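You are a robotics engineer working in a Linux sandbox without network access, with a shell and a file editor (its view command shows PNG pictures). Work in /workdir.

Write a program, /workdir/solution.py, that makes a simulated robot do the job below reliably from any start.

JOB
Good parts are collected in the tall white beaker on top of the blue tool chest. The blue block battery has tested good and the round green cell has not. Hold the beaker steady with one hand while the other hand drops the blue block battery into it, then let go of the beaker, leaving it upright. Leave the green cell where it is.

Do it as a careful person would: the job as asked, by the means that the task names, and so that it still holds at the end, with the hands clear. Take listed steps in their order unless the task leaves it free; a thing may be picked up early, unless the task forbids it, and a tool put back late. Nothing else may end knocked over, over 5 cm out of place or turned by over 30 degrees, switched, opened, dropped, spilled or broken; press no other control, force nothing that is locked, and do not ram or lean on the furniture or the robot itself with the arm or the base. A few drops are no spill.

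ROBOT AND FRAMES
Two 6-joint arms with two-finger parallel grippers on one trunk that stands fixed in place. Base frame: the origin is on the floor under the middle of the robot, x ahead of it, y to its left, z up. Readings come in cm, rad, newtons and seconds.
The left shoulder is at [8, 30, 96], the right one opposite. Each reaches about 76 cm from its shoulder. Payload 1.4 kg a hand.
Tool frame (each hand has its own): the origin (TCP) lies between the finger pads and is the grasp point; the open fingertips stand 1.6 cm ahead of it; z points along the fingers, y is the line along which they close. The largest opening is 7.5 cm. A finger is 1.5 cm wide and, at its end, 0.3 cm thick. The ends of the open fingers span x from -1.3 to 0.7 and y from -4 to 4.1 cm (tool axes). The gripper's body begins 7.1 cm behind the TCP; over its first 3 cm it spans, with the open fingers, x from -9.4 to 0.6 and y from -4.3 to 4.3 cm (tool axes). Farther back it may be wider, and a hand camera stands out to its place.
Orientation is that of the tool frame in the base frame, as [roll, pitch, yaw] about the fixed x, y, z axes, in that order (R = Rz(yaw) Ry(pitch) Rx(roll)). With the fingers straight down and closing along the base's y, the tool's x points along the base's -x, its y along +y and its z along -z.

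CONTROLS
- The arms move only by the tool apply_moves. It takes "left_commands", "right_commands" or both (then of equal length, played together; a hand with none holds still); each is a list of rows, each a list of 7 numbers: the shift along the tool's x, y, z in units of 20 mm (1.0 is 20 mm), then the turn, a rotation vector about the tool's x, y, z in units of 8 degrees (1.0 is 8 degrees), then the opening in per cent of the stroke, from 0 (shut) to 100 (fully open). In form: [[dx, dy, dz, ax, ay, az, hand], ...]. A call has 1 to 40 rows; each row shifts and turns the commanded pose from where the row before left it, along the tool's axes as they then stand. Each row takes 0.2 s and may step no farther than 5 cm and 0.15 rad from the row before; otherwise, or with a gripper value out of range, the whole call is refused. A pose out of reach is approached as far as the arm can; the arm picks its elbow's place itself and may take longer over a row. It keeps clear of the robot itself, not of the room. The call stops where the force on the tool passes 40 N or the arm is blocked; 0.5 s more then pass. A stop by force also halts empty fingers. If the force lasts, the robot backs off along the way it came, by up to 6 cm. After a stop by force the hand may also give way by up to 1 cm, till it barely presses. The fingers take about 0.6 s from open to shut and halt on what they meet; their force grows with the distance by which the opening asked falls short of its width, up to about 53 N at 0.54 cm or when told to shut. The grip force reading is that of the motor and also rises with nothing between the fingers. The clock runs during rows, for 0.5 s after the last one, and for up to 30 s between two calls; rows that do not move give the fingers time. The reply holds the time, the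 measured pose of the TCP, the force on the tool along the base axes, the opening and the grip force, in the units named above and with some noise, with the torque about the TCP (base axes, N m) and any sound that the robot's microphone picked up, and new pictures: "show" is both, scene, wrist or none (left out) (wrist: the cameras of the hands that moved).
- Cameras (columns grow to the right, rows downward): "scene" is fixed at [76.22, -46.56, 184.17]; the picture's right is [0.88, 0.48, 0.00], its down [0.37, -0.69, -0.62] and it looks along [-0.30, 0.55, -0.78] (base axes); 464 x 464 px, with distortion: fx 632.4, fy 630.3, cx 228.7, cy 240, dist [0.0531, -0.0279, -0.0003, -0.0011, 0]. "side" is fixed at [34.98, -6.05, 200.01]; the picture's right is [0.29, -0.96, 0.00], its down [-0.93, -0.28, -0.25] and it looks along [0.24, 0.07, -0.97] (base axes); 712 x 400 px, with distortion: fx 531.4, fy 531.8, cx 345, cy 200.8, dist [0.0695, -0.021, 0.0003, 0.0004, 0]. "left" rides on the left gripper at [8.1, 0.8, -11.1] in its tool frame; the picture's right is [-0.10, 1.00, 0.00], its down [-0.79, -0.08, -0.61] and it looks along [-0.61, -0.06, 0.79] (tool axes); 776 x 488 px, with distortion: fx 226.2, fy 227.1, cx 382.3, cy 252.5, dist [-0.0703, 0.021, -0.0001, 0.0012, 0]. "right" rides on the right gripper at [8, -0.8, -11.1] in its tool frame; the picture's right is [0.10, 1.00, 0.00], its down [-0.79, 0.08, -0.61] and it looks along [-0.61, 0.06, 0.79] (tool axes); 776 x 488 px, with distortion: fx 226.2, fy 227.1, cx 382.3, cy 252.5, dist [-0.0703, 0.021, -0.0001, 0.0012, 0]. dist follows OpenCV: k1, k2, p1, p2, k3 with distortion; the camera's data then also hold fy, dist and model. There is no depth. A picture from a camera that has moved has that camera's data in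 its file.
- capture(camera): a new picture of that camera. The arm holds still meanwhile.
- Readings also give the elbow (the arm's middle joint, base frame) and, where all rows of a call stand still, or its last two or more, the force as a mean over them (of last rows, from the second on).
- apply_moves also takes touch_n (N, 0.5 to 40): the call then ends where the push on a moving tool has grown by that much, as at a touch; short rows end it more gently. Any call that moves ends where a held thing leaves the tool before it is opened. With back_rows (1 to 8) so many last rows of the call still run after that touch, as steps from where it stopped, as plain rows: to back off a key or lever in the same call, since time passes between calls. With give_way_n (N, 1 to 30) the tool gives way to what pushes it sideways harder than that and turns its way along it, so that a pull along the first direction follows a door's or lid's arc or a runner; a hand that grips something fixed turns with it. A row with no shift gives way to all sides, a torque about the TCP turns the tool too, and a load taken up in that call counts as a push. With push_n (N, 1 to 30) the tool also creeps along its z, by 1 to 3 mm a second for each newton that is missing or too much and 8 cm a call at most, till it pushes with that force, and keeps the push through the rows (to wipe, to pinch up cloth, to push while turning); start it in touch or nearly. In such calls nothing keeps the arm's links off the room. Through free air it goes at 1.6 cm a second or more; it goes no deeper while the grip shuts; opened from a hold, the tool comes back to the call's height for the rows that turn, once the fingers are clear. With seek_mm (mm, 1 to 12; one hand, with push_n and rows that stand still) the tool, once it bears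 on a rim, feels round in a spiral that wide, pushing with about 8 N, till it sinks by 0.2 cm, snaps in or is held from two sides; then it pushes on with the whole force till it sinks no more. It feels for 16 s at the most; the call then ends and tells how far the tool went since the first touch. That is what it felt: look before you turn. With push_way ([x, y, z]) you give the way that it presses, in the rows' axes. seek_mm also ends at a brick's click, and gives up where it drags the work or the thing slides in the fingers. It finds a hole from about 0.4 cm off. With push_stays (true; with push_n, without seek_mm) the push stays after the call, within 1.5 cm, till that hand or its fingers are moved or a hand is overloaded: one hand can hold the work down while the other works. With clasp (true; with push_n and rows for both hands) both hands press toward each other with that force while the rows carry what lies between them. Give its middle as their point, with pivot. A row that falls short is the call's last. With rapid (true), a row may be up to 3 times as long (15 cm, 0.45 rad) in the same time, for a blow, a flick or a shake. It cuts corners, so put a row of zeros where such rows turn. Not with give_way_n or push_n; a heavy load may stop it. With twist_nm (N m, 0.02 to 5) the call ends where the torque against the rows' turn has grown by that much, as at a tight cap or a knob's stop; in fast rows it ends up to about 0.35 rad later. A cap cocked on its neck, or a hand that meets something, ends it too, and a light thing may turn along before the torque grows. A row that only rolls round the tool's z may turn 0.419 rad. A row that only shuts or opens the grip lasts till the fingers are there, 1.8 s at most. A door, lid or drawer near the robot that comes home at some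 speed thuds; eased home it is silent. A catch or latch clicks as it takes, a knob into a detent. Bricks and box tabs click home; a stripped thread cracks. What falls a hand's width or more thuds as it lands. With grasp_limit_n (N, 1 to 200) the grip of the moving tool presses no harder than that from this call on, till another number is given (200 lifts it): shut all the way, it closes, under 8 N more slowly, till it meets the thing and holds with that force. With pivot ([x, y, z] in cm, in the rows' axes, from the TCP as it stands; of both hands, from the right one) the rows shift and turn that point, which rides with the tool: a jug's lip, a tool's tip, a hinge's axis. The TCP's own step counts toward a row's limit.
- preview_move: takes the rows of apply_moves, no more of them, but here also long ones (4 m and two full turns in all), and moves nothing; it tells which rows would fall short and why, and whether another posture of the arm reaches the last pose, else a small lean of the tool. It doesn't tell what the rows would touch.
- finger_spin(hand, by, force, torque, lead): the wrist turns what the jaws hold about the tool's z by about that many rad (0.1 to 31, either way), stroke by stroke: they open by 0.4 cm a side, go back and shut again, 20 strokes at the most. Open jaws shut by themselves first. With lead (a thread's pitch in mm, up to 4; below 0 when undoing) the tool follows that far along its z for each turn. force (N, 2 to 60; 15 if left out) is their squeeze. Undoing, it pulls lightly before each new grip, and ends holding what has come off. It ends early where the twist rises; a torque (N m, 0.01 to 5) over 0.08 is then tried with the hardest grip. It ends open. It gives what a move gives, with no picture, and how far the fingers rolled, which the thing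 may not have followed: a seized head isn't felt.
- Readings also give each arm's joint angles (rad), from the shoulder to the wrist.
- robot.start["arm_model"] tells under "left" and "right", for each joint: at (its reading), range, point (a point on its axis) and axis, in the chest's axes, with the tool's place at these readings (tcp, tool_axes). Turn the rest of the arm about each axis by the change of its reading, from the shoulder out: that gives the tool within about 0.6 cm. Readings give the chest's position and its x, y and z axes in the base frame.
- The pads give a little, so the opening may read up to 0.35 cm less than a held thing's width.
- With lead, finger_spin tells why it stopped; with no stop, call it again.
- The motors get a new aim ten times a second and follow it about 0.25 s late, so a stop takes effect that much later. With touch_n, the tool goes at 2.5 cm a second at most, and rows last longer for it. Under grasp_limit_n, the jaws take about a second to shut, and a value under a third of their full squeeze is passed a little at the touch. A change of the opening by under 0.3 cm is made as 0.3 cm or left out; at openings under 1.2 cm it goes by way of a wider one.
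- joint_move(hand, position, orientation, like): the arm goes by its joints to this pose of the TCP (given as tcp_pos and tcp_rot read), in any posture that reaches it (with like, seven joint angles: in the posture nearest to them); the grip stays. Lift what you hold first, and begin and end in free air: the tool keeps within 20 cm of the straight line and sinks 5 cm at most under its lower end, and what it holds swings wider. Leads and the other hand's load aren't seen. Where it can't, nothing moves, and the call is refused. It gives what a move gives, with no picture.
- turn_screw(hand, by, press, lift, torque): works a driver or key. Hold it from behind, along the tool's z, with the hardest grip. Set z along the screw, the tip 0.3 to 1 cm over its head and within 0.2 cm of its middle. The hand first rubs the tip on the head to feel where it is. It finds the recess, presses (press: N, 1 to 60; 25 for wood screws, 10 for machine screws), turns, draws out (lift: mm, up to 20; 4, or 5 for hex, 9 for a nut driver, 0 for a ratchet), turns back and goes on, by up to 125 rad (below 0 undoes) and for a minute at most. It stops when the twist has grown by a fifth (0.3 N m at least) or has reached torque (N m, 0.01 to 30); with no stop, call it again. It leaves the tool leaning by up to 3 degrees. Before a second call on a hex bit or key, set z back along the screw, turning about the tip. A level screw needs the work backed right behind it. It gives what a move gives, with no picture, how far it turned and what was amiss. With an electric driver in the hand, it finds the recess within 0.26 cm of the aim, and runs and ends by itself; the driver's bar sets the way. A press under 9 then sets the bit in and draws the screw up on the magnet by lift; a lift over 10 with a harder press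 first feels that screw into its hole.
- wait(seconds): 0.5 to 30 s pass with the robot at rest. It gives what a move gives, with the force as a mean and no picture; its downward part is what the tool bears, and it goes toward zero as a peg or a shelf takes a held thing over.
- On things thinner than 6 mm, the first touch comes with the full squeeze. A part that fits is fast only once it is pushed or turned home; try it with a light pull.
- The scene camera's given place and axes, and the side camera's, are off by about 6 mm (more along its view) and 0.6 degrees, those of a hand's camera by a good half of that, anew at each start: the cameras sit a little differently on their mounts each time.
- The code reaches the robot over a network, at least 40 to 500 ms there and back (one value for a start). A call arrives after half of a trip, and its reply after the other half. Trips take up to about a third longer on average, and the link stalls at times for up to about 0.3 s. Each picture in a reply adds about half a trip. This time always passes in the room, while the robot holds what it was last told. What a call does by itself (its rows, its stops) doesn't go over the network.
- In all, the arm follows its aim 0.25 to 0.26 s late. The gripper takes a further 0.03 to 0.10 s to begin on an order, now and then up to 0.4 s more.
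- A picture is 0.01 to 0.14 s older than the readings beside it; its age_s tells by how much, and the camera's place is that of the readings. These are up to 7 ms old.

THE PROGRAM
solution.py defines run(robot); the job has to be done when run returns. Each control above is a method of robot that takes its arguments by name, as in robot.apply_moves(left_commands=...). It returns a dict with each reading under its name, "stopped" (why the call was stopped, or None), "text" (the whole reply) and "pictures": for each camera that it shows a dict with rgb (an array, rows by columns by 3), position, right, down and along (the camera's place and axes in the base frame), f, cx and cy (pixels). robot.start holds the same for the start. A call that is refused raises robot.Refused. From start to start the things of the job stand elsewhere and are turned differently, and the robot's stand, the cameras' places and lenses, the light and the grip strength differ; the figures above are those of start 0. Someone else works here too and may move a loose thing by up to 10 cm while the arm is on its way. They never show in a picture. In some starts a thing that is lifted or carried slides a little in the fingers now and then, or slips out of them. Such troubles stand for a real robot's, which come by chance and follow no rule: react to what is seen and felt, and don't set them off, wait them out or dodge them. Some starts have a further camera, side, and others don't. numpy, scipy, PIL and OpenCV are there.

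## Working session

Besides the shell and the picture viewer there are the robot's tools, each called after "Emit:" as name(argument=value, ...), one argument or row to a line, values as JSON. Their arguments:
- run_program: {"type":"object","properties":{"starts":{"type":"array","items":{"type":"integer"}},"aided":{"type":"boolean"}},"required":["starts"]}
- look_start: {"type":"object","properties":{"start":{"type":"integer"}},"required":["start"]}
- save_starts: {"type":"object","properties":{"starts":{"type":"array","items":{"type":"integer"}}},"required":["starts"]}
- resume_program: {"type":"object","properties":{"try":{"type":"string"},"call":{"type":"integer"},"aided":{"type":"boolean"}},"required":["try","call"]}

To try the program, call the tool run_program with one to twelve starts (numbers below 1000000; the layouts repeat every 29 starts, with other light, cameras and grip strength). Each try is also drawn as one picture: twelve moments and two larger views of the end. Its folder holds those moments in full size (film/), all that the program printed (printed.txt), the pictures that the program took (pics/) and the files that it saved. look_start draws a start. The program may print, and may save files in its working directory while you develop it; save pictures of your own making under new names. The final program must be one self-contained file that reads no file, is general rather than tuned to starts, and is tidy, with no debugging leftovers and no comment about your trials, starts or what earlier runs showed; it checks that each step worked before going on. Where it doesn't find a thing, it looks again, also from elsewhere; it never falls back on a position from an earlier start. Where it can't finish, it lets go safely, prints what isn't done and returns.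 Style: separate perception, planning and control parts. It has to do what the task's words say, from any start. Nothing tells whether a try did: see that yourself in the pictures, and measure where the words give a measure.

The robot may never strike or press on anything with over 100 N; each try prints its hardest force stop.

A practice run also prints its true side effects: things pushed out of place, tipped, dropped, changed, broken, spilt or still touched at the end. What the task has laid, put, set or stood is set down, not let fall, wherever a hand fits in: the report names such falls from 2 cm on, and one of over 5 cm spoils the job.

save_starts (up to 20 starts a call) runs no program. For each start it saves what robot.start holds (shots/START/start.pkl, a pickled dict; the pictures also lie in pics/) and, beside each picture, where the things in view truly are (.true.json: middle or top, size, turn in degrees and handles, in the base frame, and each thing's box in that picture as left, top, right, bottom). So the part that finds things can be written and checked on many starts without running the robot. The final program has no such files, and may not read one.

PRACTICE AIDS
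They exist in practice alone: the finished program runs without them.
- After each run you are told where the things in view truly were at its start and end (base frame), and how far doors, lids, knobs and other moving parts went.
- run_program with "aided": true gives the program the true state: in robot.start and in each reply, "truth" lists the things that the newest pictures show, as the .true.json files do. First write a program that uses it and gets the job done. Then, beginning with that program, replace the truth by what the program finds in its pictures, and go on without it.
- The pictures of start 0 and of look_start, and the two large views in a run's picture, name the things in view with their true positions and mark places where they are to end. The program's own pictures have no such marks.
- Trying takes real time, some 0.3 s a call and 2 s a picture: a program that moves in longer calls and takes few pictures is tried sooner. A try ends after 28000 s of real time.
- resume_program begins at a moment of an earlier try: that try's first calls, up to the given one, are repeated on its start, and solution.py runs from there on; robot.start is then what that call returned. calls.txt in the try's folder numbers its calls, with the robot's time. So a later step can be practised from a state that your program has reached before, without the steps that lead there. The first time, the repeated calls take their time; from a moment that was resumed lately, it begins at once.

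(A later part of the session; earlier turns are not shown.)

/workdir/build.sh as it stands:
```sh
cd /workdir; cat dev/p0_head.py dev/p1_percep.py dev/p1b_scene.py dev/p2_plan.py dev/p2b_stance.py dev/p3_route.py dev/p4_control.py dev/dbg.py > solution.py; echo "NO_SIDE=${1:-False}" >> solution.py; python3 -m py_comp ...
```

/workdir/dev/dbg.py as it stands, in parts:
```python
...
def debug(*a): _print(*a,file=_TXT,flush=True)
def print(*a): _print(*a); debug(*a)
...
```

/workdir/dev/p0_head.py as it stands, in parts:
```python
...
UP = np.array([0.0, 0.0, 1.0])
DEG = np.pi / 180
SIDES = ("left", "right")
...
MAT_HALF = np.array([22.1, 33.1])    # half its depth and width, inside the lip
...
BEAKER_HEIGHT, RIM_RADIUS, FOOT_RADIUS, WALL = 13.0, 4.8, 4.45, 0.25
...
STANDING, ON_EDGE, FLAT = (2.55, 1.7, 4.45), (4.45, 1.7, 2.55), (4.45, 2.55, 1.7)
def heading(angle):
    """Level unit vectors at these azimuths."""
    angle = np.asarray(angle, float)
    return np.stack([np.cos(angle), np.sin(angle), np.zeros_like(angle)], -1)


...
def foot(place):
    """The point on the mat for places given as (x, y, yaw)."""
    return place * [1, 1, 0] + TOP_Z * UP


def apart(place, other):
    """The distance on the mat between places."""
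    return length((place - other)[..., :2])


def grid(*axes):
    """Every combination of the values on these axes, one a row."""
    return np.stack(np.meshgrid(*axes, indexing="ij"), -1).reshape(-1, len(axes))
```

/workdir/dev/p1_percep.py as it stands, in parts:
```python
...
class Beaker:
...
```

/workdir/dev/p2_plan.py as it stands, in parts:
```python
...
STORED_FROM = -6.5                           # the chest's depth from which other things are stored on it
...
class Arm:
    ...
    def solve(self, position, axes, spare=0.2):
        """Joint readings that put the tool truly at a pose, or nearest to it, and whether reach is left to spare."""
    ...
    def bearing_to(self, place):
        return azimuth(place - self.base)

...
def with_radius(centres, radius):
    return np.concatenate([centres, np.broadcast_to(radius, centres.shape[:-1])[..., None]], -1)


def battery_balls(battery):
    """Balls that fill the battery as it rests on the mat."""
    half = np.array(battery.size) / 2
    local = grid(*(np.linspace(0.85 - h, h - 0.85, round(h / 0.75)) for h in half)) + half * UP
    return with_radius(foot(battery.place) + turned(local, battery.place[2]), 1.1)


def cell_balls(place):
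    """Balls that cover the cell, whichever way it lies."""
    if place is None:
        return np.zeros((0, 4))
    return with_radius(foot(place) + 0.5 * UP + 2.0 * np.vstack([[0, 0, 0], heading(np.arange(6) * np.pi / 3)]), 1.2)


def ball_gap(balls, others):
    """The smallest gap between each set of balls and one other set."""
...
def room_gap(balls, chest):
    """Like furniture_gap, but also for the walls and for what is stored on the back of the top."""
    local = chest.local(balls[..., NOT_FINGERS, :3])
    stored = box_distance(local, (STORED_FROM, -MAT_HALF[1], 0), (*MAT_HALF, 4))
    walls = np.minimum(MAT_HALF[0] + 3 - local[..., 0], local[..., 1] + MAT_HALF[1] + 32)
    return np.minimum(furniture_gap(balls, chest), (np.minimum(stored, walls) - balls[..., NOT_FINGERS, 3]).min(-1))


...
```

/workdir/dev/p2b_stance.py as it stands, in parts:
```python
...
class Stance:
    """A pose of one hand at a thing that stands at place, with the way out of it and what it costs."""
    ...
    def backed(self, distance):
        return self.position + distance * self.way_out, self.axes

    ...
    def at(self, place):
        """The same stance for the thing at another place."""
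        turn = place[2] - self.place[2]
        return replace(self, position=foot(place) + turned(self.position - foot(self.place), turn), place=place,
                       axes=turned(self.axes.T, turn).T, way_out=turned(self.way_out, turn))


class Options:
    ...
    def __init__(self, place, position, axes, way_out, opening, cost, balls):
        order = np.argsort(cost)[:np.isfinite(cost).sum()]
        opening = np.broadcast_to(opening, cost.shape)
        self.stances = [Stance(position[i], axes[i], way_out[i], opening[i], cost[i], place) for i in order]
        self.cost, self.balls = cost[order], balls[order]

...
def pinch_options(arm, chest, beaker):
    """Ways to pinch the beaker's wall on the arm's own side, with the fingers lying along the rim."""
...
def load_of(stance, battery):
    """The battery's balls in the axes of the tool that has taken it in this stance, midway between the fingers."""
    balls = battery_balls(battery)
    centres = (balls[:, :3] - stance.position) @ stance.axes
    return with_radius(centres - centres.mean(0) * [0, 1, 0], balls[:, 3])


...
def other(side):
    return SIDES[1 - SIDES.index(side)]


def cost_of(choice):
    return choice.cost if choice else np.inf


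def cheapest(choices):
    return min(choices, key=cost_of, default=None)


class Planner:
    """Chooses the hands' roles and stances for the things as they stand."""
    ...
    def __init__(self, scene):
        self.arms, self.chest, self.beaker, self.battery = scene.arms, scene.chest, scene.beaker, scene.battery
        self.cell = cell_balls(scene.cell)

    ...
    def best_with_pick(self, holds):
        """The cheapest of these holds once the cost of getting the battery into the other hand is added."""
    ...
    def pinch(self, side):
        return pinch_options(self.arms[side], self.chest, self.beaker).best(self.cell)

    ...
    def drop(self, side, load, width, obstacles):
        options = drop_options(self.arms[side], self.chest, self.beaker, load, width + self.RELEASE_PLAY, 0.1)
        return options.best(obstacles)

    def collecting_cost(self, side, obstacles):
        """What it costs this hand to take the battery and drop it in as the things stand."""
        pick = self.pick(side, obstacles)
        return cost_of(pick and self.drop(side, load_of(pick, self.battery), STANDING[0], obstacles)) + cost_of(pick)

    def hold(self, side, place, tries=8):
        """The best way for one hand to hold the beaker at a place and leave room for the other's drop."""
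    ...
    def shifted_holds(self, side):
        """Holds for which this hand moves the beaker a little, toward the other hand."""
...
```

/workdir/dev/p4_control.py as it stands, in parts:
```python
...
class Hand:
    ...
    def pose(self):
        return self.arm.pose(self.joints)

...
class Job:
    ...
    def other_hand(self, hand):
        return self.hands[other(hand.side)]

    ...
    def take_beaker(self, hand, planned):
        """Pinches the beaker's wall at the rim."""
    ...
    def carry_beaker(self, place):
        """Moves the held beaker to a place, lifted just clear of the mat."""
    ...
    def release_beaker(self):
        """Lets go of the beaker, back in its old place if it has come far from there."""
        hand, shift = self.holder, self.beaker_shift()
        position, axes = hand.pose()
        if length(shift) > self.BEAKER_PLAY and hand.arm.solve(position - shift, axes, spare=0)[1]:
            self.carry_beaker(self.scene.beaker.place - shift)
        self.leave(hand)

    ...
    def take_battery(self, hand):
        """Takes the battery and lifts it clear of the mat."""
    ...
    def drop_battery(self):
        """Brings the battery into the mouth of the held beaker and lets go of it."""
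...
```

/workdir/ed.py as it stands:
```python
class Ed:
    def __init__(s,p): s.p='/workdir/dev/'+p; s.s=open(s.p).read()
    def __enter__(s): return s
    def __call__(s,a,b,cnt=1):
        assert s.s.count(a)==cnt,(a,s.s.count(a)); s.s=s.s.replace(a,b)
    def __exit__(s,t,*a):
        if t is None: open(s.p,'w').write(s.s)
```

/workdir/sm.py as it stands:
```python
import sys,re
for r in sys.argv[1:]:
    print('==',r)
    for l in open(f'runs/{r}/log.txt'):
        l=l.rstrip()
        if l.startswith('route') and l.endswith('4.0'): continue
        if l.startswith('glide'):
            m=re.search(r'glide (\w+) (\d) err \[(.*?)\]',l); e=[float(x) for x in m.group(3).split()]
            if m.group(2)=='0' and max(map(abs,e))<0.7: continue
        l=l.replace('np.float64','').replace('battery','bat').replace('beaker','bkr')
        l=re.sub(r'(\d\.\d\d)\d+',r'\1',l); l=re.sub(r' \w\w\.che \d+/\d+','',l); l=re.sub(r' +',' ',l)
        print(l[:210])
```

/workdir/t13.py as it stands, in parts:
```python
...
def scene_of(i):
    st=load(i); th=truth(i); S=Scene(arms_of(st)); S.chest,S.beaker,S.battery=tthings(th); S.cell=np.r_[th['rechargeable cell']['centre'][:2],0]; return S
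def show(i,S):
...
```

```bash
cd /workdir; python3 sm.py 016_start62 016_start65 016_start77 | cut -c1-250; grep -h "pinch width\|room in\|battery width" runs/016_*/log.txt | sed -E 's/([0-9]\.[0-9]{2})[0-9]+/\1/g' | paste - - - | cut -c1-200
```

```text
== 016_start62
t=15 look all seen batbeache: bea [60.43 -5.04] bat [ 65.02 -13.39] 28 4.45 sc.bea 47/47 sc.bat 17/17 si.bea 69/70 si.bat 32/32 le.bea 62/67 le.bat 0/0 ri.bea 62/64 ri.bat 30/32 TRUE bat [65.0, -13.1, 98.4] y29
('left', (9.51), 'relay', None, 'shift', array([0., 0., 0.]))
t=32 look left bkr seen batbeache: bea [60.21 -4.9 ] bat [ 64.82 -13.25] 28 4.45 sc.bea 45/47 sc.bat 17/17 si.bea 67/68 si.bat 32/32 le.bea 49/51 le.bat 0/0 TRUE bat [65.0, -13.1, 98.4] y29 t0 bkr [60.4, -4.7, 
t=37 look left bkr seen batbeache: bea [60.2 -4.92] bat [ 64.81 -13.26] 28 4.45 sc.bea 41/44 sc.bat 17/17 si.bea 59/60 si.bat 32/32 le.bea 36/36 le.bat 0/0 TRUE bat [65.0, -13.1, 98.4] y29 t0 bkr [60.4, -4.7, 1
t=42 look left bkr seen batbeache: bea [60.19 -4.94] bat [ 64.8 -13.27] 28 4.45 sc.bea 34/34 sc.bat 17/17 si.bea 55/57 si.bat 32/32 le.bea 37/38 le.bat 0/0 TRUE bat [65.0, -13.1, 98.4] y29 t0 bkr [60.4, -4.7, 1
pinch width 0.58 18.4 expected 1.12 tilt 69.0
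t=52 look left bkr seen batbeache: bea [61.08 -5.76] bat [ 64.78 -13.21] 30 4.45 sc.bea 30/31 sc.bat 11/11 si.bea 57/59 si.bat 31/32 le.bea 39/40 le.bat 0/0 TRUE bat [65.0, -13.1, 98.4] y29 t0 bkr [61.3, -5.6, 
t=66 look all seen batbeache: bea [61.03 -5.79] bat [ 64.77 -13.16] 29 4.45 sc.bea 51/51 sc.bat 12/12 si.bea 70/70 si.bat 30/32 le.bea 64/66 le.bat 0/0 ri.bea 60/62 ri.bat 32/32 TRUE bat [65.0, -13.1, 98.4] y29
None
Setback: the things stand out of the hands' reach.
t=78 look all seen batbeache: bea [61.04 -5.78] bat [ 64.78 -13.14] 29 4.45 sc.bea 51/51 sc.bat 12/12 si.bea 69/70 si.bat 30/32 le.bea 62/66 le.bat 0/0 ri.bea 61/62 ri.bat 30/32 TRUE bat [65.0, -13.1, 98.4] y29
None
Setback: the things stand out of the hands' reach.
Not done: the bat isn't in the bkr (the things stand out of the hands' reach).
== 016_start65
t=16 look all seen batbeache: bea [51.92 1.69] bat [58.8 -8.96] 29 4.45 sc.bea 52/52 sc.bat 31/32 si.bea 69/70 si.bat 32/32 le.bea 54/57 le.bat 0/0 ri.bea 57/60 ri.bat 32/32 TRUE bat [58.8, -8.7, 98.4] y-153 t0
('left', (0.71), 'relay', None, 'shift', array([0., 0., 0.]))
t=31 look left bkr seen batbeache: bea [51.69 1.73] bat [58.59 -8.92] 30 4.45 sc.bea 48/48 sc.bat 31/32 si.bea 45/46 si.bat 32/32 le.bea 52/59 le.bat 0/0 TRUE bat [58.8, -8.7, 98.4] y-153 t0 bkr [52.0, 2.0, 102
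t=38 look left bkr seen batbeache: bea [61.02 3.62] bat [58.58 -8.9 ] 31 4.45 sc.bea 55/59 sc.bat 0/0 si.bea 34/35 si.bat 32/32 le.bea 59/69 le.bat 15/23 TRUE bat [58.8, -8.7, 98.4] y-153 t0 bkr [61.4, 3.8, 102
Setback: the left hand can't get at the bkr.
t=50 look all seen batbeache: bea [60.99 3.72] bat [58.53 -8.81] 29 4.45 sc.bea 60/60 sc.bat 0/0 si.bea 68/70 si.bat 32/32 le.bea 60/64 le.bat 26/28 ri.bea 58/64 ri.bat 28/32 TRUE bat [58.8, -8.7, 98.4] y-153 t
('left', (3.57), 'relay', None, 'shift', array([0., 0., 0.]))
t=62 look left bkr seen batbeache: bea [60.98 3.74] bat [58.58 -8.86] 29 4.45 sc.bea 45/49 sc.bat 0/0 si.bea 64/65 si.bat 32/32 le.bea 49/53 le.bat 11/11 TRUE bat [58.8, -8.7, 98.4] y-153 t0 bkr [61.4, 3.8, 102
t=68 look left bkr seen batbeache: bea [60.96 3.71] bat [58.59 -8.87] 29 4.45 sc.bea 33/39 sc.bat 0/0 si.bea 47/49 si.bat 32/32 le.bea 36/37 le.bat 7/7 TRUE bat [58.8, -8.7, 98.4] y-153 t0 bkr [61.4, 3.8, 102.5
t=73 look left bkr seen batbeache: bea [60.96 3.69] bat [58.57 -8.88] 30 4.45 sc.bea 30/31 sc.bat 0/0 si.bea 41/45 si.bat 32/32 le.bea 38/38 le.bat 0/0 TRUE bat [58.8, -8.7, 98.4] y-153 t0 bkr [61.4, 3.8, 102.5
pinch width 0.95 20.1 expected 1.01 tilt 66.0
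t=82 look left bkr seen batbeache: bea [61.13 3.79] bat [58.59 -8.88] 30 4.45 sc.bea 28/30 sc.bat 0/0 si.bea 42/44 si.bat 32/32 le.bea 36/38 le.bat 0/0 TRUE bat [58.8, -8.7, 98.4] y-153 t0 bkr [61.5, 3.9, 102.5
t=91 look right bat seen batbeache: bea [61.23 3.78] bat [58.63 -8.72] 29 4.45 sc.bea 28/29 sc.bat 0/0 si.bea 43/44 si.bat 26/26 ri.bea 32/48 ri.bat 28/32 TRUE bat [58.8, -8.7, 98.4] y-153 t0 bkr [61.6, 3.9, 10
t=97 look right bat seen batbeache: bea [61.26 3.79] bat [58.54 -8.85] 28 4.45 sc.bea 27/28 sc.bat 0/0 si.bea 41/44 si.bat 11/14 ri.bea 24/34 ri.bat 19/32 TRUE bat [58.8, -8.7, 98.4] y-153 t0 bkr [61.6, 3.9, 10
bat width 1.67 tilt 45.0 cost 0.19
t=117 look right bkr seen beache: bea [61.28 3.73] sc.bea 28/30 si.bea 36/40 ri.bea 31/43 TRUE bat [55.5, -0.1, 117.4] y-148 t25 bkr [61.6, 3.8, 102.6] y7 t1
t=122 look right bkr seen beache: bea [61.31 3.78] sc.bea 27/28 si.bea 19/23 ri.bea 27/30 TRUE bat [60.3, 2.8, 113.5] y-149 t26 bkr [61.6, 3.8, 102.6] y7 t1
t=128 look right bkr seen beache: bea [61.32 3.79] sc.bea 27/28 si.bea 15/19 ri.bea 39/39 TRUE bat [61.3, 3.0, 109.7] y-149 t26 bkr [61.6, 3.8, 102.6] y7 t1
room in mouth 1.64 cost 1.54 tilt 72.0
t=133 heard: thud
t=152 look all seen beache: bea [61.29 3.72] sc.bea 59/59 si.bea 68/70 le.bea 65/68 ri.bea 59/67 TRUE bat [62.6, 3.8, 98.8] y-149 t0 bkr [61.6, 3.7, 102.5] y7 t0
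Done: the bat is in the bkr, which stands upright and free.
== 016_start77
t=17 look all seen batbeache: bea [56.2 7.63] bat [55.76 -2.97] 78 4.45 sc.bea 69/70 sc.bat 21/21 si.bea 63/70 si.bat 14/32 le.bea 61/62 le.bat 19/30 ri.bea 56/60 ri.bat 31/32 TRUE bat [56.1, -3.4, 98.4] y76 t0
('left', (1.17), 'relay', None, 'shift', array([0., 0., 0.]))
t=32 look left bkr seen batbeache: bea [61.67 2.01] bat [55.63 -3.08] 82 4.45 sc.bea 19/32 sc.bat 2/3 si.bea 69/70 si.bat 23/32 le.bea 64/68 le.bat 28/30 TRUE bat [56.1, -3.4, 98.4] y76 t0 bkr [62.2, 1.5, 102.5
Setback: the left hand can't get at the bkr.
t=46 look all seen batbeache: bea [61.7 2.01] bat [55.64 -3.04] 81 4.45 sc.bea 70/70 sc.bat 32/32 si.bea 68/70 si.bat 22/32 le.bea 62/68 le.bat 29/32 ri.bea 49/57 ri.bat 25/32 TRUE bat [56.1, -3.4, 98.4] y76 t0
('left', (5.53), 'relay', None, 'shift', array([0., 0., 0.]))
t=58 look left bkr seen batbeache: bea [61.67 2.05] bat [55.55 -2.97] 80 4.45 sc.bea 32/34 sc.bat 11/11 si.bea 66/68 si.bat 23/32 le.bea 48/51 le.bat 0/0 TRUE bat [56.1, -3.4, 98.4] y76 t0 bkr [62.2, 1.5, 102.5
t=64 look left bkr seen batbeache: bea [61.66 2.07] bat [55.42 -3.03] 77 4.45 sc.bea 20/21 sc.bat 0/0 si.bea 62/64 si.bat 24/32 le.bea 36/38 le.bat 4/9 TRUE bat [56.1, -3.4, 98.4] y76 t0 bkr [62.2, 1.5, 102.5] 
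t=73 look left bkr seen batbeache: bea [61.64 2.07] bat [55.42 -3. ] 76 4.45 sc.bea 14/15 sc.bat 0/0 si.bea 62/64 si.bat 24/32 le.bea 38/40 le.bat 6/7 TRUE bat [56.1, -3.4, 98.4] y76 t0 bkr [62.2, 1.5, 102.5] y
pinch width 0.92 14.3 expected 0.86 tilt 63.0
t=83 look left bkr seen batbeache: bea [61.57 2.17] bat [55.39 -2.99] 75 4.45 sc.bea 12/13 sc.bat 0/0 si.bea 58/60 si.bat 24/32 le.bea 38/38 le.bat 6/7 TRUE bat [56.1, -3.4, 98.4] y76 t0 bkr [62.2, 1.6, 102.5] 
t=91 look right bat seen batbeache: bea [61.51 2.13] bat [55.34 -3.08] 78 4.45 sc.bea 12/13 sc.bat 0/0 si.bea 57/60 si.bat 24/32 ri.bea 35/46 ri.bat 19/32 TRUE bat [56.1, -3.4, 98.4] y76 t0 bkr [62.2, 1.7, 102.
t=101 look right bat seen batbeache: bea [61.48 2.16] bat [55.37 -3.09] 80 4.45 sc.bea 12/13 sc.bat 0/0 si.bea 59/59 si.bat 24/32 ri.bea 29/41 ri.bat 20/32 TRUE bat [56.1, -3.4, 98.4] y76 t0 bkr [62.2, 1.7, 102
bat width 1.68 tilt 54.99 cost 1.24
t=121 look right bkr seen beache: bea [61.54 2.12] sc.bea 12/13 si.bea 57/60 ri.bea 41/49 TRUE bat [59.1, -4.7, 115.1] y60 t5 bkr [62.3, 1.7, 102.5] y-113 t0
t=127 look right bkr seen beache: bea [61.46 2.32] sc.bea 10/13 si.bea 38/38 ri.bea 31/32 TRUE bat [61.8, 0.3, 112.9] y60 t6 bkr [62.3, 1.7, 102.5] y-113 t0
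t=132 look right bkr seen beache: bea [61.47 2.32] sc.bea 10/13 si.bea 35/36 ri.bea 31/39 TRUE bat [62.6, 1.1, 109.3] y60 t5 bkr [62.3, 1.7, 102.5] y-113 t1
room in mouth 1.83 cost 1.40 tilt 72.0
t=137 heard: thud
glide right 0 err [-0.73 -0.08 -0.48] trim [0.11 0.03 0.11] [1.5, 1.4, -1.9]
t=156 look all seen beache: bea [61.59 2.2 ] sc.bea 70/70 si.bea 68/70 le.bea 62/67 ri.bea 52/59 TRUE bat [63.8, 0.3, 98.9] y51 t33 bkr [62.3, 1.7, 102.5] y-112 t0
Done: the bat is in the bkr, which stands upright and free.
pinch width 0.99 16.9 expected 1.12 tilt 69.0	battery width 1.68 tilt 59.99 cost 0.08	room in mouth 1.57 cost 1.34 tilt 72.0
pinch width 0.66 32.5 expected 1.11 tilt 75.0	battery width 1.68 tilt 59.99 cost 0.00	room in mouth 1.94 cost 0.42 tilt 72.0
pinch width 0.58 18.4 expected 1.12 tilt 69.0	pinch width 0.7 35.2 expected 1.11 tilt 75.0	battery width 1.68 tilt 54.99 cost 1.22
room in mouth 1.88 cost 0.67 tilt 72.0	pinch width 0.95 20.1 expected 1.01 tilt 66.0	battery width 1.67 tilt 45.0 cost 0.19
room in mouth 1.64 cost 1.54 tilt 72.0	pinch width 0.67 40.0 expected 0.67 tilt 57.0	battery width 2.59 tilt 54.99 cost 1.53
room in mouth 2.22 cost 0.46 tilt 72.0	pinch width 0.75 33.4 expected 0.86 tilt 63.0	battery width 1.68 tilt 65.0 cost 0.06
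room in mouth 1.97 cost 0.71 tilt 72.0	pinch width 0.52 17.4 expected 0.50 tilt 45.0	battery width 1.69 tilt 45.0 cost 0.20
room in mouth 1.96 cost 0.73 tilt 63.0	pinch width 0.93 19.0 expected 1.11 tilt 72.0	battery width 2.72 tilt 45.0 cost 1.18
room in mouth 1.87 cost 0.87 tilt 72.0	pinch width 0.71 19.6 expected 0.86 tilt 63.0	battery width 1.68 tilt 59.99 cost 1.49
room in mouth 1.91 cost 0.37 tilt 63.0	pinch width 0.92 14.3 expected 0.86 tilt 63.0	battery width 1.68 tilt 54.99 cost 1.24
room in mouth 1.83 cost 1.40 tilt 72.0	pinch width 0.67 23.5 expected 1.11 tilt 75.0	battery width 1.7 tilt 59.99 cost 0.02
room in mouth 2.08 cost 0.62 tilt 63.0		
```

View /workdir/runs/016_start62/film.png

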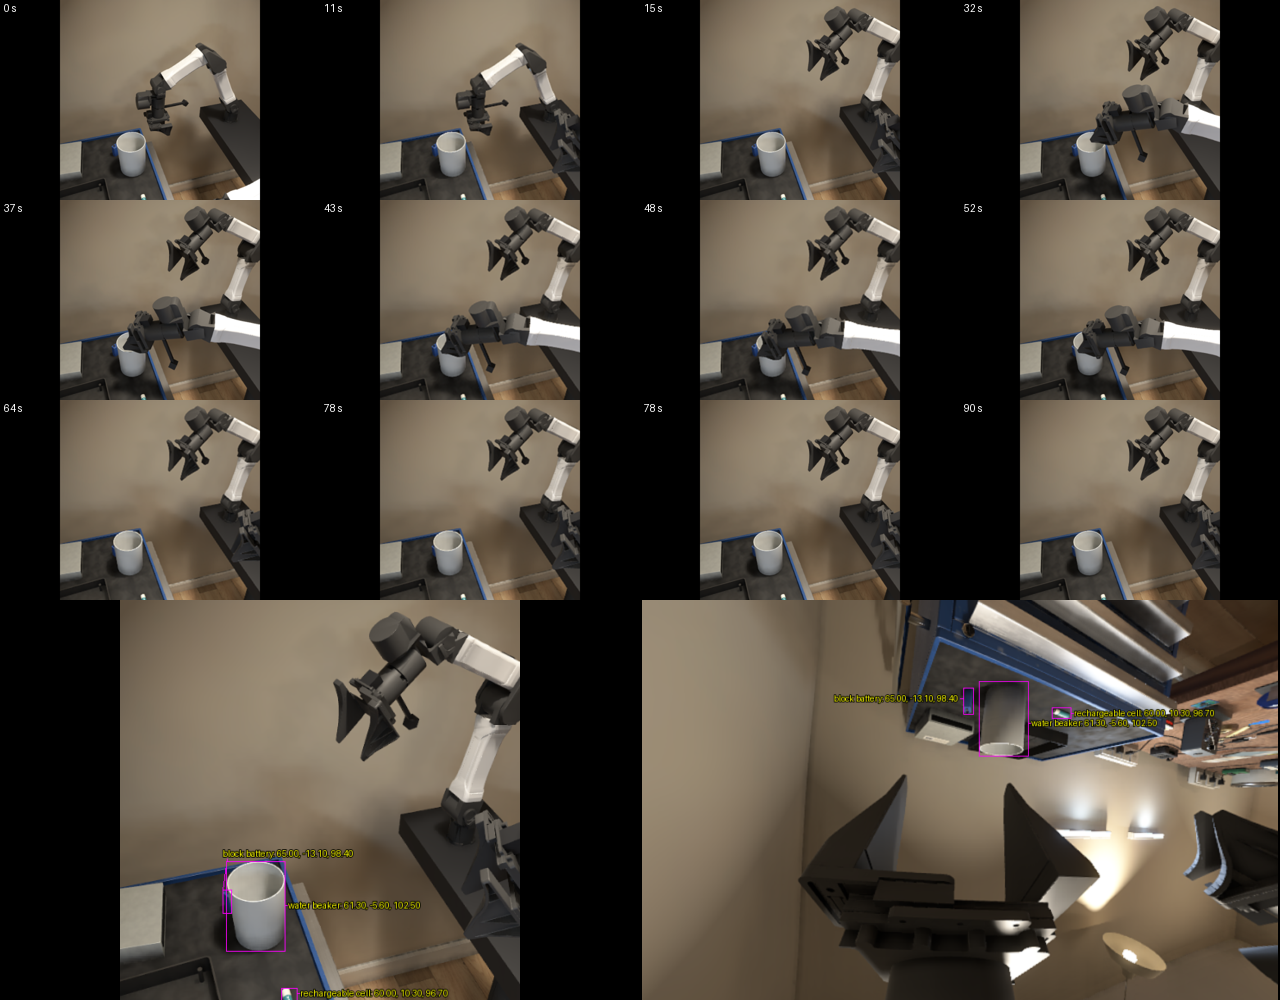

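```bash
cd /workdir && python3 - <<'EOF'
from ed import Ed
with Ed('p2b_stance.py') as r:
    r('''    """Chooses the hands' roles and stances for the things as they stand."""''',
      '''    """Chooses the hands' roles and stances for the things as they stand.

    grip is the side and the stance of a hand that is to keep the hold that it has on the beaker.
    """''')
    r('''    def __init__(self, scene):
        self.arms, self.chest, self.beaker, self.battery = scene.arms, scene.chest, scene.beaker, scene.battery
        self.cell = cell_balls(scene.cell)
''','''    def __init__(self, scene, grip=None):
        self.arms, self.chest, self.beaker, self.battery = scene.arms, scene.chest, scene.beaker, scene.battery
        self.cell, self.grip = cell_balls(scene.cell), grip
''')
    r('''        best = self.best_with_pick([self.hold(side, self.beaker.place) for side in SIDES])
        if cost_of(best) > self.SHIFT_COST + 6:
            best = cheapest([best, self.best_with_pick([hold for side in SIDES for hold in self.shifted_holds(side)])])
        return best
''','''        sides = self.grip[:1] if self.grip else SIDES
        best = self.best_with_pick([self.hold(side, self.beaker.place) for side in sides])
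        if cost_of(best) > self.SHIFT_COST + 6:
            best = cheapest([best, self.best_with_pick([hold for side in sides for hold in self.shifted_holds(side)])])
        return best
''')
    r('''        for hold in holds[:4]:
''','''        for hold in () if self.grip else holds[:4]:
''')
    r('''    def collecting_cost(self, side, obstacles):
        """What it costs this hand to take the battery and drop it in as the things stand."""
        pick = self.pick(side, obstacles)
        return cost_of(pick and self.drop(side, load_of(pick, self.battery), STANDING[0], obstacles)) + cost_of(pick)
''','''    def pinches(self, side, place):
        """Ways to pinch the beaker where it stands and hold it at a place, each with the arm's balls there."""
        arm = self.arms[side]
        if self.grip:
            joints, ok = arm.solve(*self.grip[1].at(place).backed(0), spare=0)
            balls = arm.balls(joints, WALL)
            pairs = [(self.grip[1], balls)] if ok and room_gap(balls, self.chest) > 0.5 else []
        else:
            options = pinch_options(arm, self.chest, Beaker(place))
            pairs = [(pinch.at(self.beaker.place), balls) for pinch, balls in zip(options.stances, options.balls)]
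            pairs = [(pinch, balls) for pinch, balls in pairs if arm.solve(*pinch.backed(0))[1]]
        return [(pinch, balls) for pinch, balls in pairs if ball_gap(balls, battery_balls(self.battery)) > 1]
''')
    r('''        arm, pinches = self.arms[side], pinch_options(self.arms[side], self.chest, Beaker(place))
        usable = [(pinch.at(self.beaker.place), balls) for pinch, balls in zip(pinches.stances, pinches.balls)
                  if ball_gap(balls, battery_balls(self.battery)) > 1]
        usable = [pair for pair in usable if arm.solve(*pair[0].backed(0))[1]]
        if not usable:''','''        usable = self.pinches(side, place)
        if not usable:''')
    r('''STANDING[0] + self.RELEASE_PLAY, 1.1)''','''STANDING[0] + self.RELEASE_PLAY, 0.7 if self.grip else 1.1)''')
    r('''        """Holds for which this hand moves the beaker a little, toward the other hand."""''','''        """Holds for which this hand first moves the beaker a little: toward the other hand, or out of its way."""''')
    r('''        toward = self.arms[other(side)].bearing_to(start) + np.pi
        deepest = max(STORED_FROM - FOOT_RADIUS, self.chest.local(foot(start))[0])
        for distance, turn in grid([3.0, 4.2, 6.0, 8.0, 11.0], np.array([0, -25, 25, -50, 50]) * DEG):
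            place = start + distance * heading(toward + turn)
            local = self.chest.local(foot(place))[:2]
            way = with_radius(foot(np.linspace(start, place, 6)) + UP, FOOT_RADIUS)
            if (np.abs(local) < MAT_HALF - FOOT_RADIUS - 0.7).all() and local[0] < deepest and ball_gap(way, around) > 1:
''','''        toward = self.arms[other(side)].bearing_to(start) + np.pi
        deepest = max(STORED_FROM - FOOT_RADIUS, self.chest.local(foot(start))[0] + 0.3)
        for distance, turn in grid([2.5, 4.2, 6.0, 8.0, 11.0], np.arange(0, 360, 30) * DEG):
            place = start + distance * heading(toward + turn)
            local = self.chest.local(foot(place))[:2]
            gaps = ball_gap(with_radius(foot(np.linspace(start, place, 6))[:, None] + UP, FOOT_RADIUS), around)
            if ((np.abs(local) < MAT_HALF - FOOT_RADIUS - 0.7).all() and local[0] < deepest
                    and gaps.min() >= min(gaps[0], 1) and gaps[-1] > 1):
''')
with Ed('p4_control.py') as r:
    r('''                self.collect(12)
''','''                self.collect()
''')
    r('''        self.take_beaker(hand, plan.pinch)
        if apart(plan.held_at, plan.pinch.place) > 0:
            self.mover = hand
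            self.carry_beaker(plan.held_at)
        self.collect(np.inf)
        self.release_beaker()

    def collect(self, ceiling):
        """Has the free hand drop the battery into the held beaker, unless that is too awkward."""
        hand = self.other_hand(self.holder)
        if Planner(self.scene).collecting_cost(hand.side, self.holder.balls()) < ceiling:
            self.take_battery(hand)
            self.drop_battery()
''','''        self.take_beaker(hand, plan.pinch)
        self.collect()
        self.release_beaker()

    def collect(self):
        """Has the free hand drop the battery into the held beaker, unless another hold serves much better."""
        grip = Stance(*self.holder.pose(), UP, 0, 0, self.scene.beaker.place)
        plan = Planner(self.scene, (self.holder.side, grip)).plan()
        debug('held plan', plan and (plan.cost, plan.held_at - grip.place))
        if not plan or plan.cost > 10 and plan.cost > cost_of(Planner(self.scene).plan()) + 8:
            return
        if apart(plan.held_at, grip.place) > 0:
            self.mover = self.holder
            self.carry_beaker(plan.held_at)
        self.take_battery(self.other_hand(self.holder))
        self.drop_battery()
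''')
EOF
cat > t19.py <<'EOF'
# planner under moved things: every layout, beaker or battery moved at random by up to 10 cm
from t13 import *
rng=np.random.default_rng(int(sys.argv[2]))
for i in eval(sys.argv[1]):
    for what in ('beaker','battery'):
        S=scene_of(i)
        for _ in range(200):
            th=getattr(S,what); d=rng.uniform(4,10); p=th.place+d*heading(rng.uniform(0,2*np.pi)); l=S.chest.local(foot(p))
            r=FOOT_RADIUS if what=='beaker' else 1.6; o=S.battery if what=='beaker' else S.beaker
            if (np.abs(l[:2])<MAT_HALF-r-.5).all() and l[0]<STORED_FROM-r+2 and apart(p,o.place)>6.5 and apart(p,S.cell)>r+3: break
        setattr(S,what,replace(th,place=p)); print(what[:3],p[:2].round(0),'sep %.1f'%apart(S.beaker.place,S.battery.place),end=' '); show(i,S)
EOF
time python3 t13.py "[4,10,15,26,27,28]"; (python3 t19.py "range(0,29,2)" 0 > /tmp/a.txt & python3 t19.py "range(1,29,2)" 1 > /tmp/b.txt; wait); cat /tmp/a.txt /tmp/b.txt | awk '{ if ($0 ~ /NO PLAN|None|SHIFT|RELAY/) print }' | cut -c1-240
```

```text
4 left 10.7 | pinch m2.2 t69 s  0 c1.0 | pick m1.7 t55 s 37 c7.1 1.7 | drop m1.8 t63 s 30 c0.6 h 1.5 in 2.2 gap 2.0  (2.3s)
10 right 21.5 | pinch m1.2 t63 s -6 c0.4 | pick m3.8 t60 s -0 c0.0 1.7 | drop m1.4 t99 s-15 c2.2 h 2.5 in 1.8 gap 1.6 RELAY pick m12.0 t60 s-18 c0.3 down [-19.1 -15.1] m10.4 t60 s 30 c0.3 SHIFT [-1.69  3.84  0.  ] (3.0s)
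15 left 20.8 | pinch m6.0 t45 s -3 c0.0 | pick m2.7 t70 s 13 c0.4 1.7 | drop m1.3 t99 s  0 c2.4 h 2.5 in 1.6 gap 1.6  SHIFT [-7.24 -3.41  0.  ] (1.8s)
26 right 16.7 | pinch m1.3 t78 s  0 c4.6 | pick m4.3 t60 s-18 c0.3 2.55 | drop m1.8 t99 s  0 c3.1 h 2.5 in 1.2 gap 1.6 RELAY pick m11.4 t60 s -1 c0.0 down [-19.1  -4.6] m4.3 t60 s 15 c0.8 (4.6s)
27 left 16.5 | pinch m7.6 t45 s -4 c0.0 | pick m2.7 t70 s -1 c0.3 2.55 | drop m1.5 t99 s  0 c3.1 h 2.5 in 1.1 gap 1.7  SHIFT [-2.33 -3.49  0.  ] (2.4s)
28 left 14.9 | pinch m0.8 t81 s 10 c10.1 | pick m10.2 t60 s -4 c0.0 1.7 | drop m3.3 t90 s 15 c1.3 h 2.5 in 1.9 gap 1.7  (3.8s)
bea [60. -9.] sep 6.6 4 left 22.0 | pinch m0.7 t69 s  3 c1.0 | pick m1.7 t55 s 37 c8.3 1.7 | drop m2.1 t63 s 30 c0.6 h 1.5 in 2.2 gap 2.0  SHIFT [0.66 4.15 0.  ] (10.5s)
bea [ 64. -13.] sep 15.3 6 right 9.8 | pinch m2.7 t63 s 10 c0.3 | pick m6.1 t60 s  8 c0.0 1.7 | drop m2.5 t90 s  0 c1.5 h 2.5 in 1.9 gap 1.6 RELAY pick m3.3 t55 s 14 c0.8 down [-19.1 -10.6] m4.0 t55 s-45 c0.9 (2.2s)
bat [ 65. -10.] sep 6.9 10 NO PLAN 0.3
bea [45. 38.] sep 18.7 16 left 18.9 | pinch m10.9 t45 s -5 c0.0 | pick m2.8 t70 s-14 c0.0 1.7 | drop m1.9 t99 s 15 c1.7 h 2.5 in 1.6 gap 1.9 RELAY pick m3.0 t50 s 38 c0.3 down [-19.1 -30.1] m11.3 t50 s 45 c0.6 SHIFT [-2.09 -3.64  0.  ] (4.0
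bat [54. 33.] sep 7.0 16 NO PLAN 1.5
bea [ 65. -12.] sep 13.5 26 right 9.8 | pinch m2.6 t63 s  0 c0.3 | pick m3.3 t60 s 27 c0.1 1.7 | drop m1.8 t90 s  0 c1.5 h 2.5 in 1.9 gap 1.6 RELAY pick m11.4 t60 s -1 c0.0 down [-19.1  -4.6] m2.4 t60 s-30 c0.9 (1.2s)
bat [ 71. -21.] sep 13.4 26 right 18.4 | pinch m1.3 t78 s  0 c4.6 | pick m4.9 t60 s-19 c0.3 2.55 | drop m1.8 t99 s  0 c3.1 h 2.5 in 1.2 gap 1.6 RELAY pick m1.7 t55 s -4 c1.7 down [-19.1  -3.1] m2.3 t55 s 15 c0.8 (6.4s)
bea [69. -9.] sep 10.5 28 right 12.8 | pinch m2.2 t75 s  0 c2.0 | pick m3.3 t65 s 26 c0.1 1.7 | drop m2.0 t99 s  0 c2.0 h 2.5 in 1.8 gap 1.6 RELAY pick m10.2 t60 s -4 c0.0 down [-19.1 -13.6] m4.1 t60 s-30 c0.5 (1.7s)
bea [ 65. -16.] sep 11.0 3 right 11.0 | pinch m2.2 t63 s 10 c0.3 | pick m5.7 t60 s-14 c0.0 1.7 | drop m1.7 t99 s  0 c2.5 h 2.5 in 1.5 gap 1.6 RELAY pick m15.0 t60 s  7 c0.3 down [-19.1 -10.6] m10.7 t60 s 15 c0.6 (2.5s)
bea [ 65. -11.] sep 15.6 5 right 9.6 | pinch m2.5 t63 s  0 c0.3 | pick m4.8 t60 s 15 c0.0 1.7 | drop m2.4 t90 s  0 c1.5 h 2.5 in 1.9 gap 1.6 RELAY pick m8.5 t55 s 20 c0.1 down [-19.1 -12.1] m4.5 t55 s-45 c0.8 (2.3s)
bat [ 68. -24.] sep 11.8 5 right 8.7 | pinch m2.9 t57 s 20 c0.1 | pick m3.3 t60 s 19 c0.0 1.7 | drop m2.0 t81 s  0 c1.0 h 1.5 in 1.8 gap 2.2 RELAY pick m2.1 t55 s 26 c1.3 down [-14.6  -7.6] m2.2 t55 s-30 c0.7 (2.3s)
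bea [ 65. -18.] sep 9.3 9 right 12.5 | pinch m1.6 t63 s 20 c0.6 | pick m2.1 t60 s 11 c0.0 1.7 | drop m0.9 t99 s  0 c3.2 h 2.5 in 1.5 gap 1.8 RELAY pick m14.1 t65 s  1 c0.7 down [-19.1 -10.6] m3.2 t65 s-45 c0.9 (1.2s)
bat [ 66. -25.] sep 13.4 9 right 9.3 | pinch m1.8 t63 s 10 c0.4 | pick m4.4 t65 s 27 c0.1 1.7 | drop m2.2 t90 s-15 c1.3 h 2.5 in 1.7 gap 1.8 RELAY pick m8.0 t60 s -1 c0.0 down [-19.1  -6.1] m3.0 t60 s-30 c1.1 (1.5s)
bat [ 69. -11.] sep 10.0 13 NO PLAN 12.2
bea [50. 34.] sep 9.0 15 left 15.8 | pinch m8.6 t45 s  1 c0.0 | pick m2.7 t70 s 13 c0.1 1.7 | drop m1.1 t99 s  0 c2.7 h 2.5 in 1.6 gap 1.6  SHIFT [-4.19  0.32  0.  ] (1.3s)
bat [42. 33.] sep 11.4 15 left 21.6 | pinch m5.3 t45 s-10 c0.0 | pick m1.8 t75 s  6 c1.1 1.7 | drop m1.8 t99 s  0 c1.4 h 2.5 in 1.7 gap 2.0  SHIFT [-0.66 -7.97  0.  ] (1.7s)
bea [46. 40.] sep 22.7 27 left 17.1 | pinch m9.7 t45 s -4 c0.0 | pick m2.7 t70 s -1 c0.3 2.55 | drop m1.0 t99 s  0 c3.9 h 2.5 in 1.1 gap 1.6  SHIFT [-2.11 -3.63  0.  ] (3.8s)
bat [53. 26.] sep 11.2 27 left 18.9 | pinch m7.8 t45 s -2 c0.0 | pick m1.8 t75 s -6 c2.0 2.55 | drop m1.5 t99 s  0 c2.5 h 2.5 in 1.2 gap 1.9  SHIFT [-3.77 -1.86  0.  ] (3.8s)
real	0m20.696s
user	0m17.579s
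sys	0m1.176s
```

```bash
cd /workdir && sh build.sh
```

```text
(no output)
```

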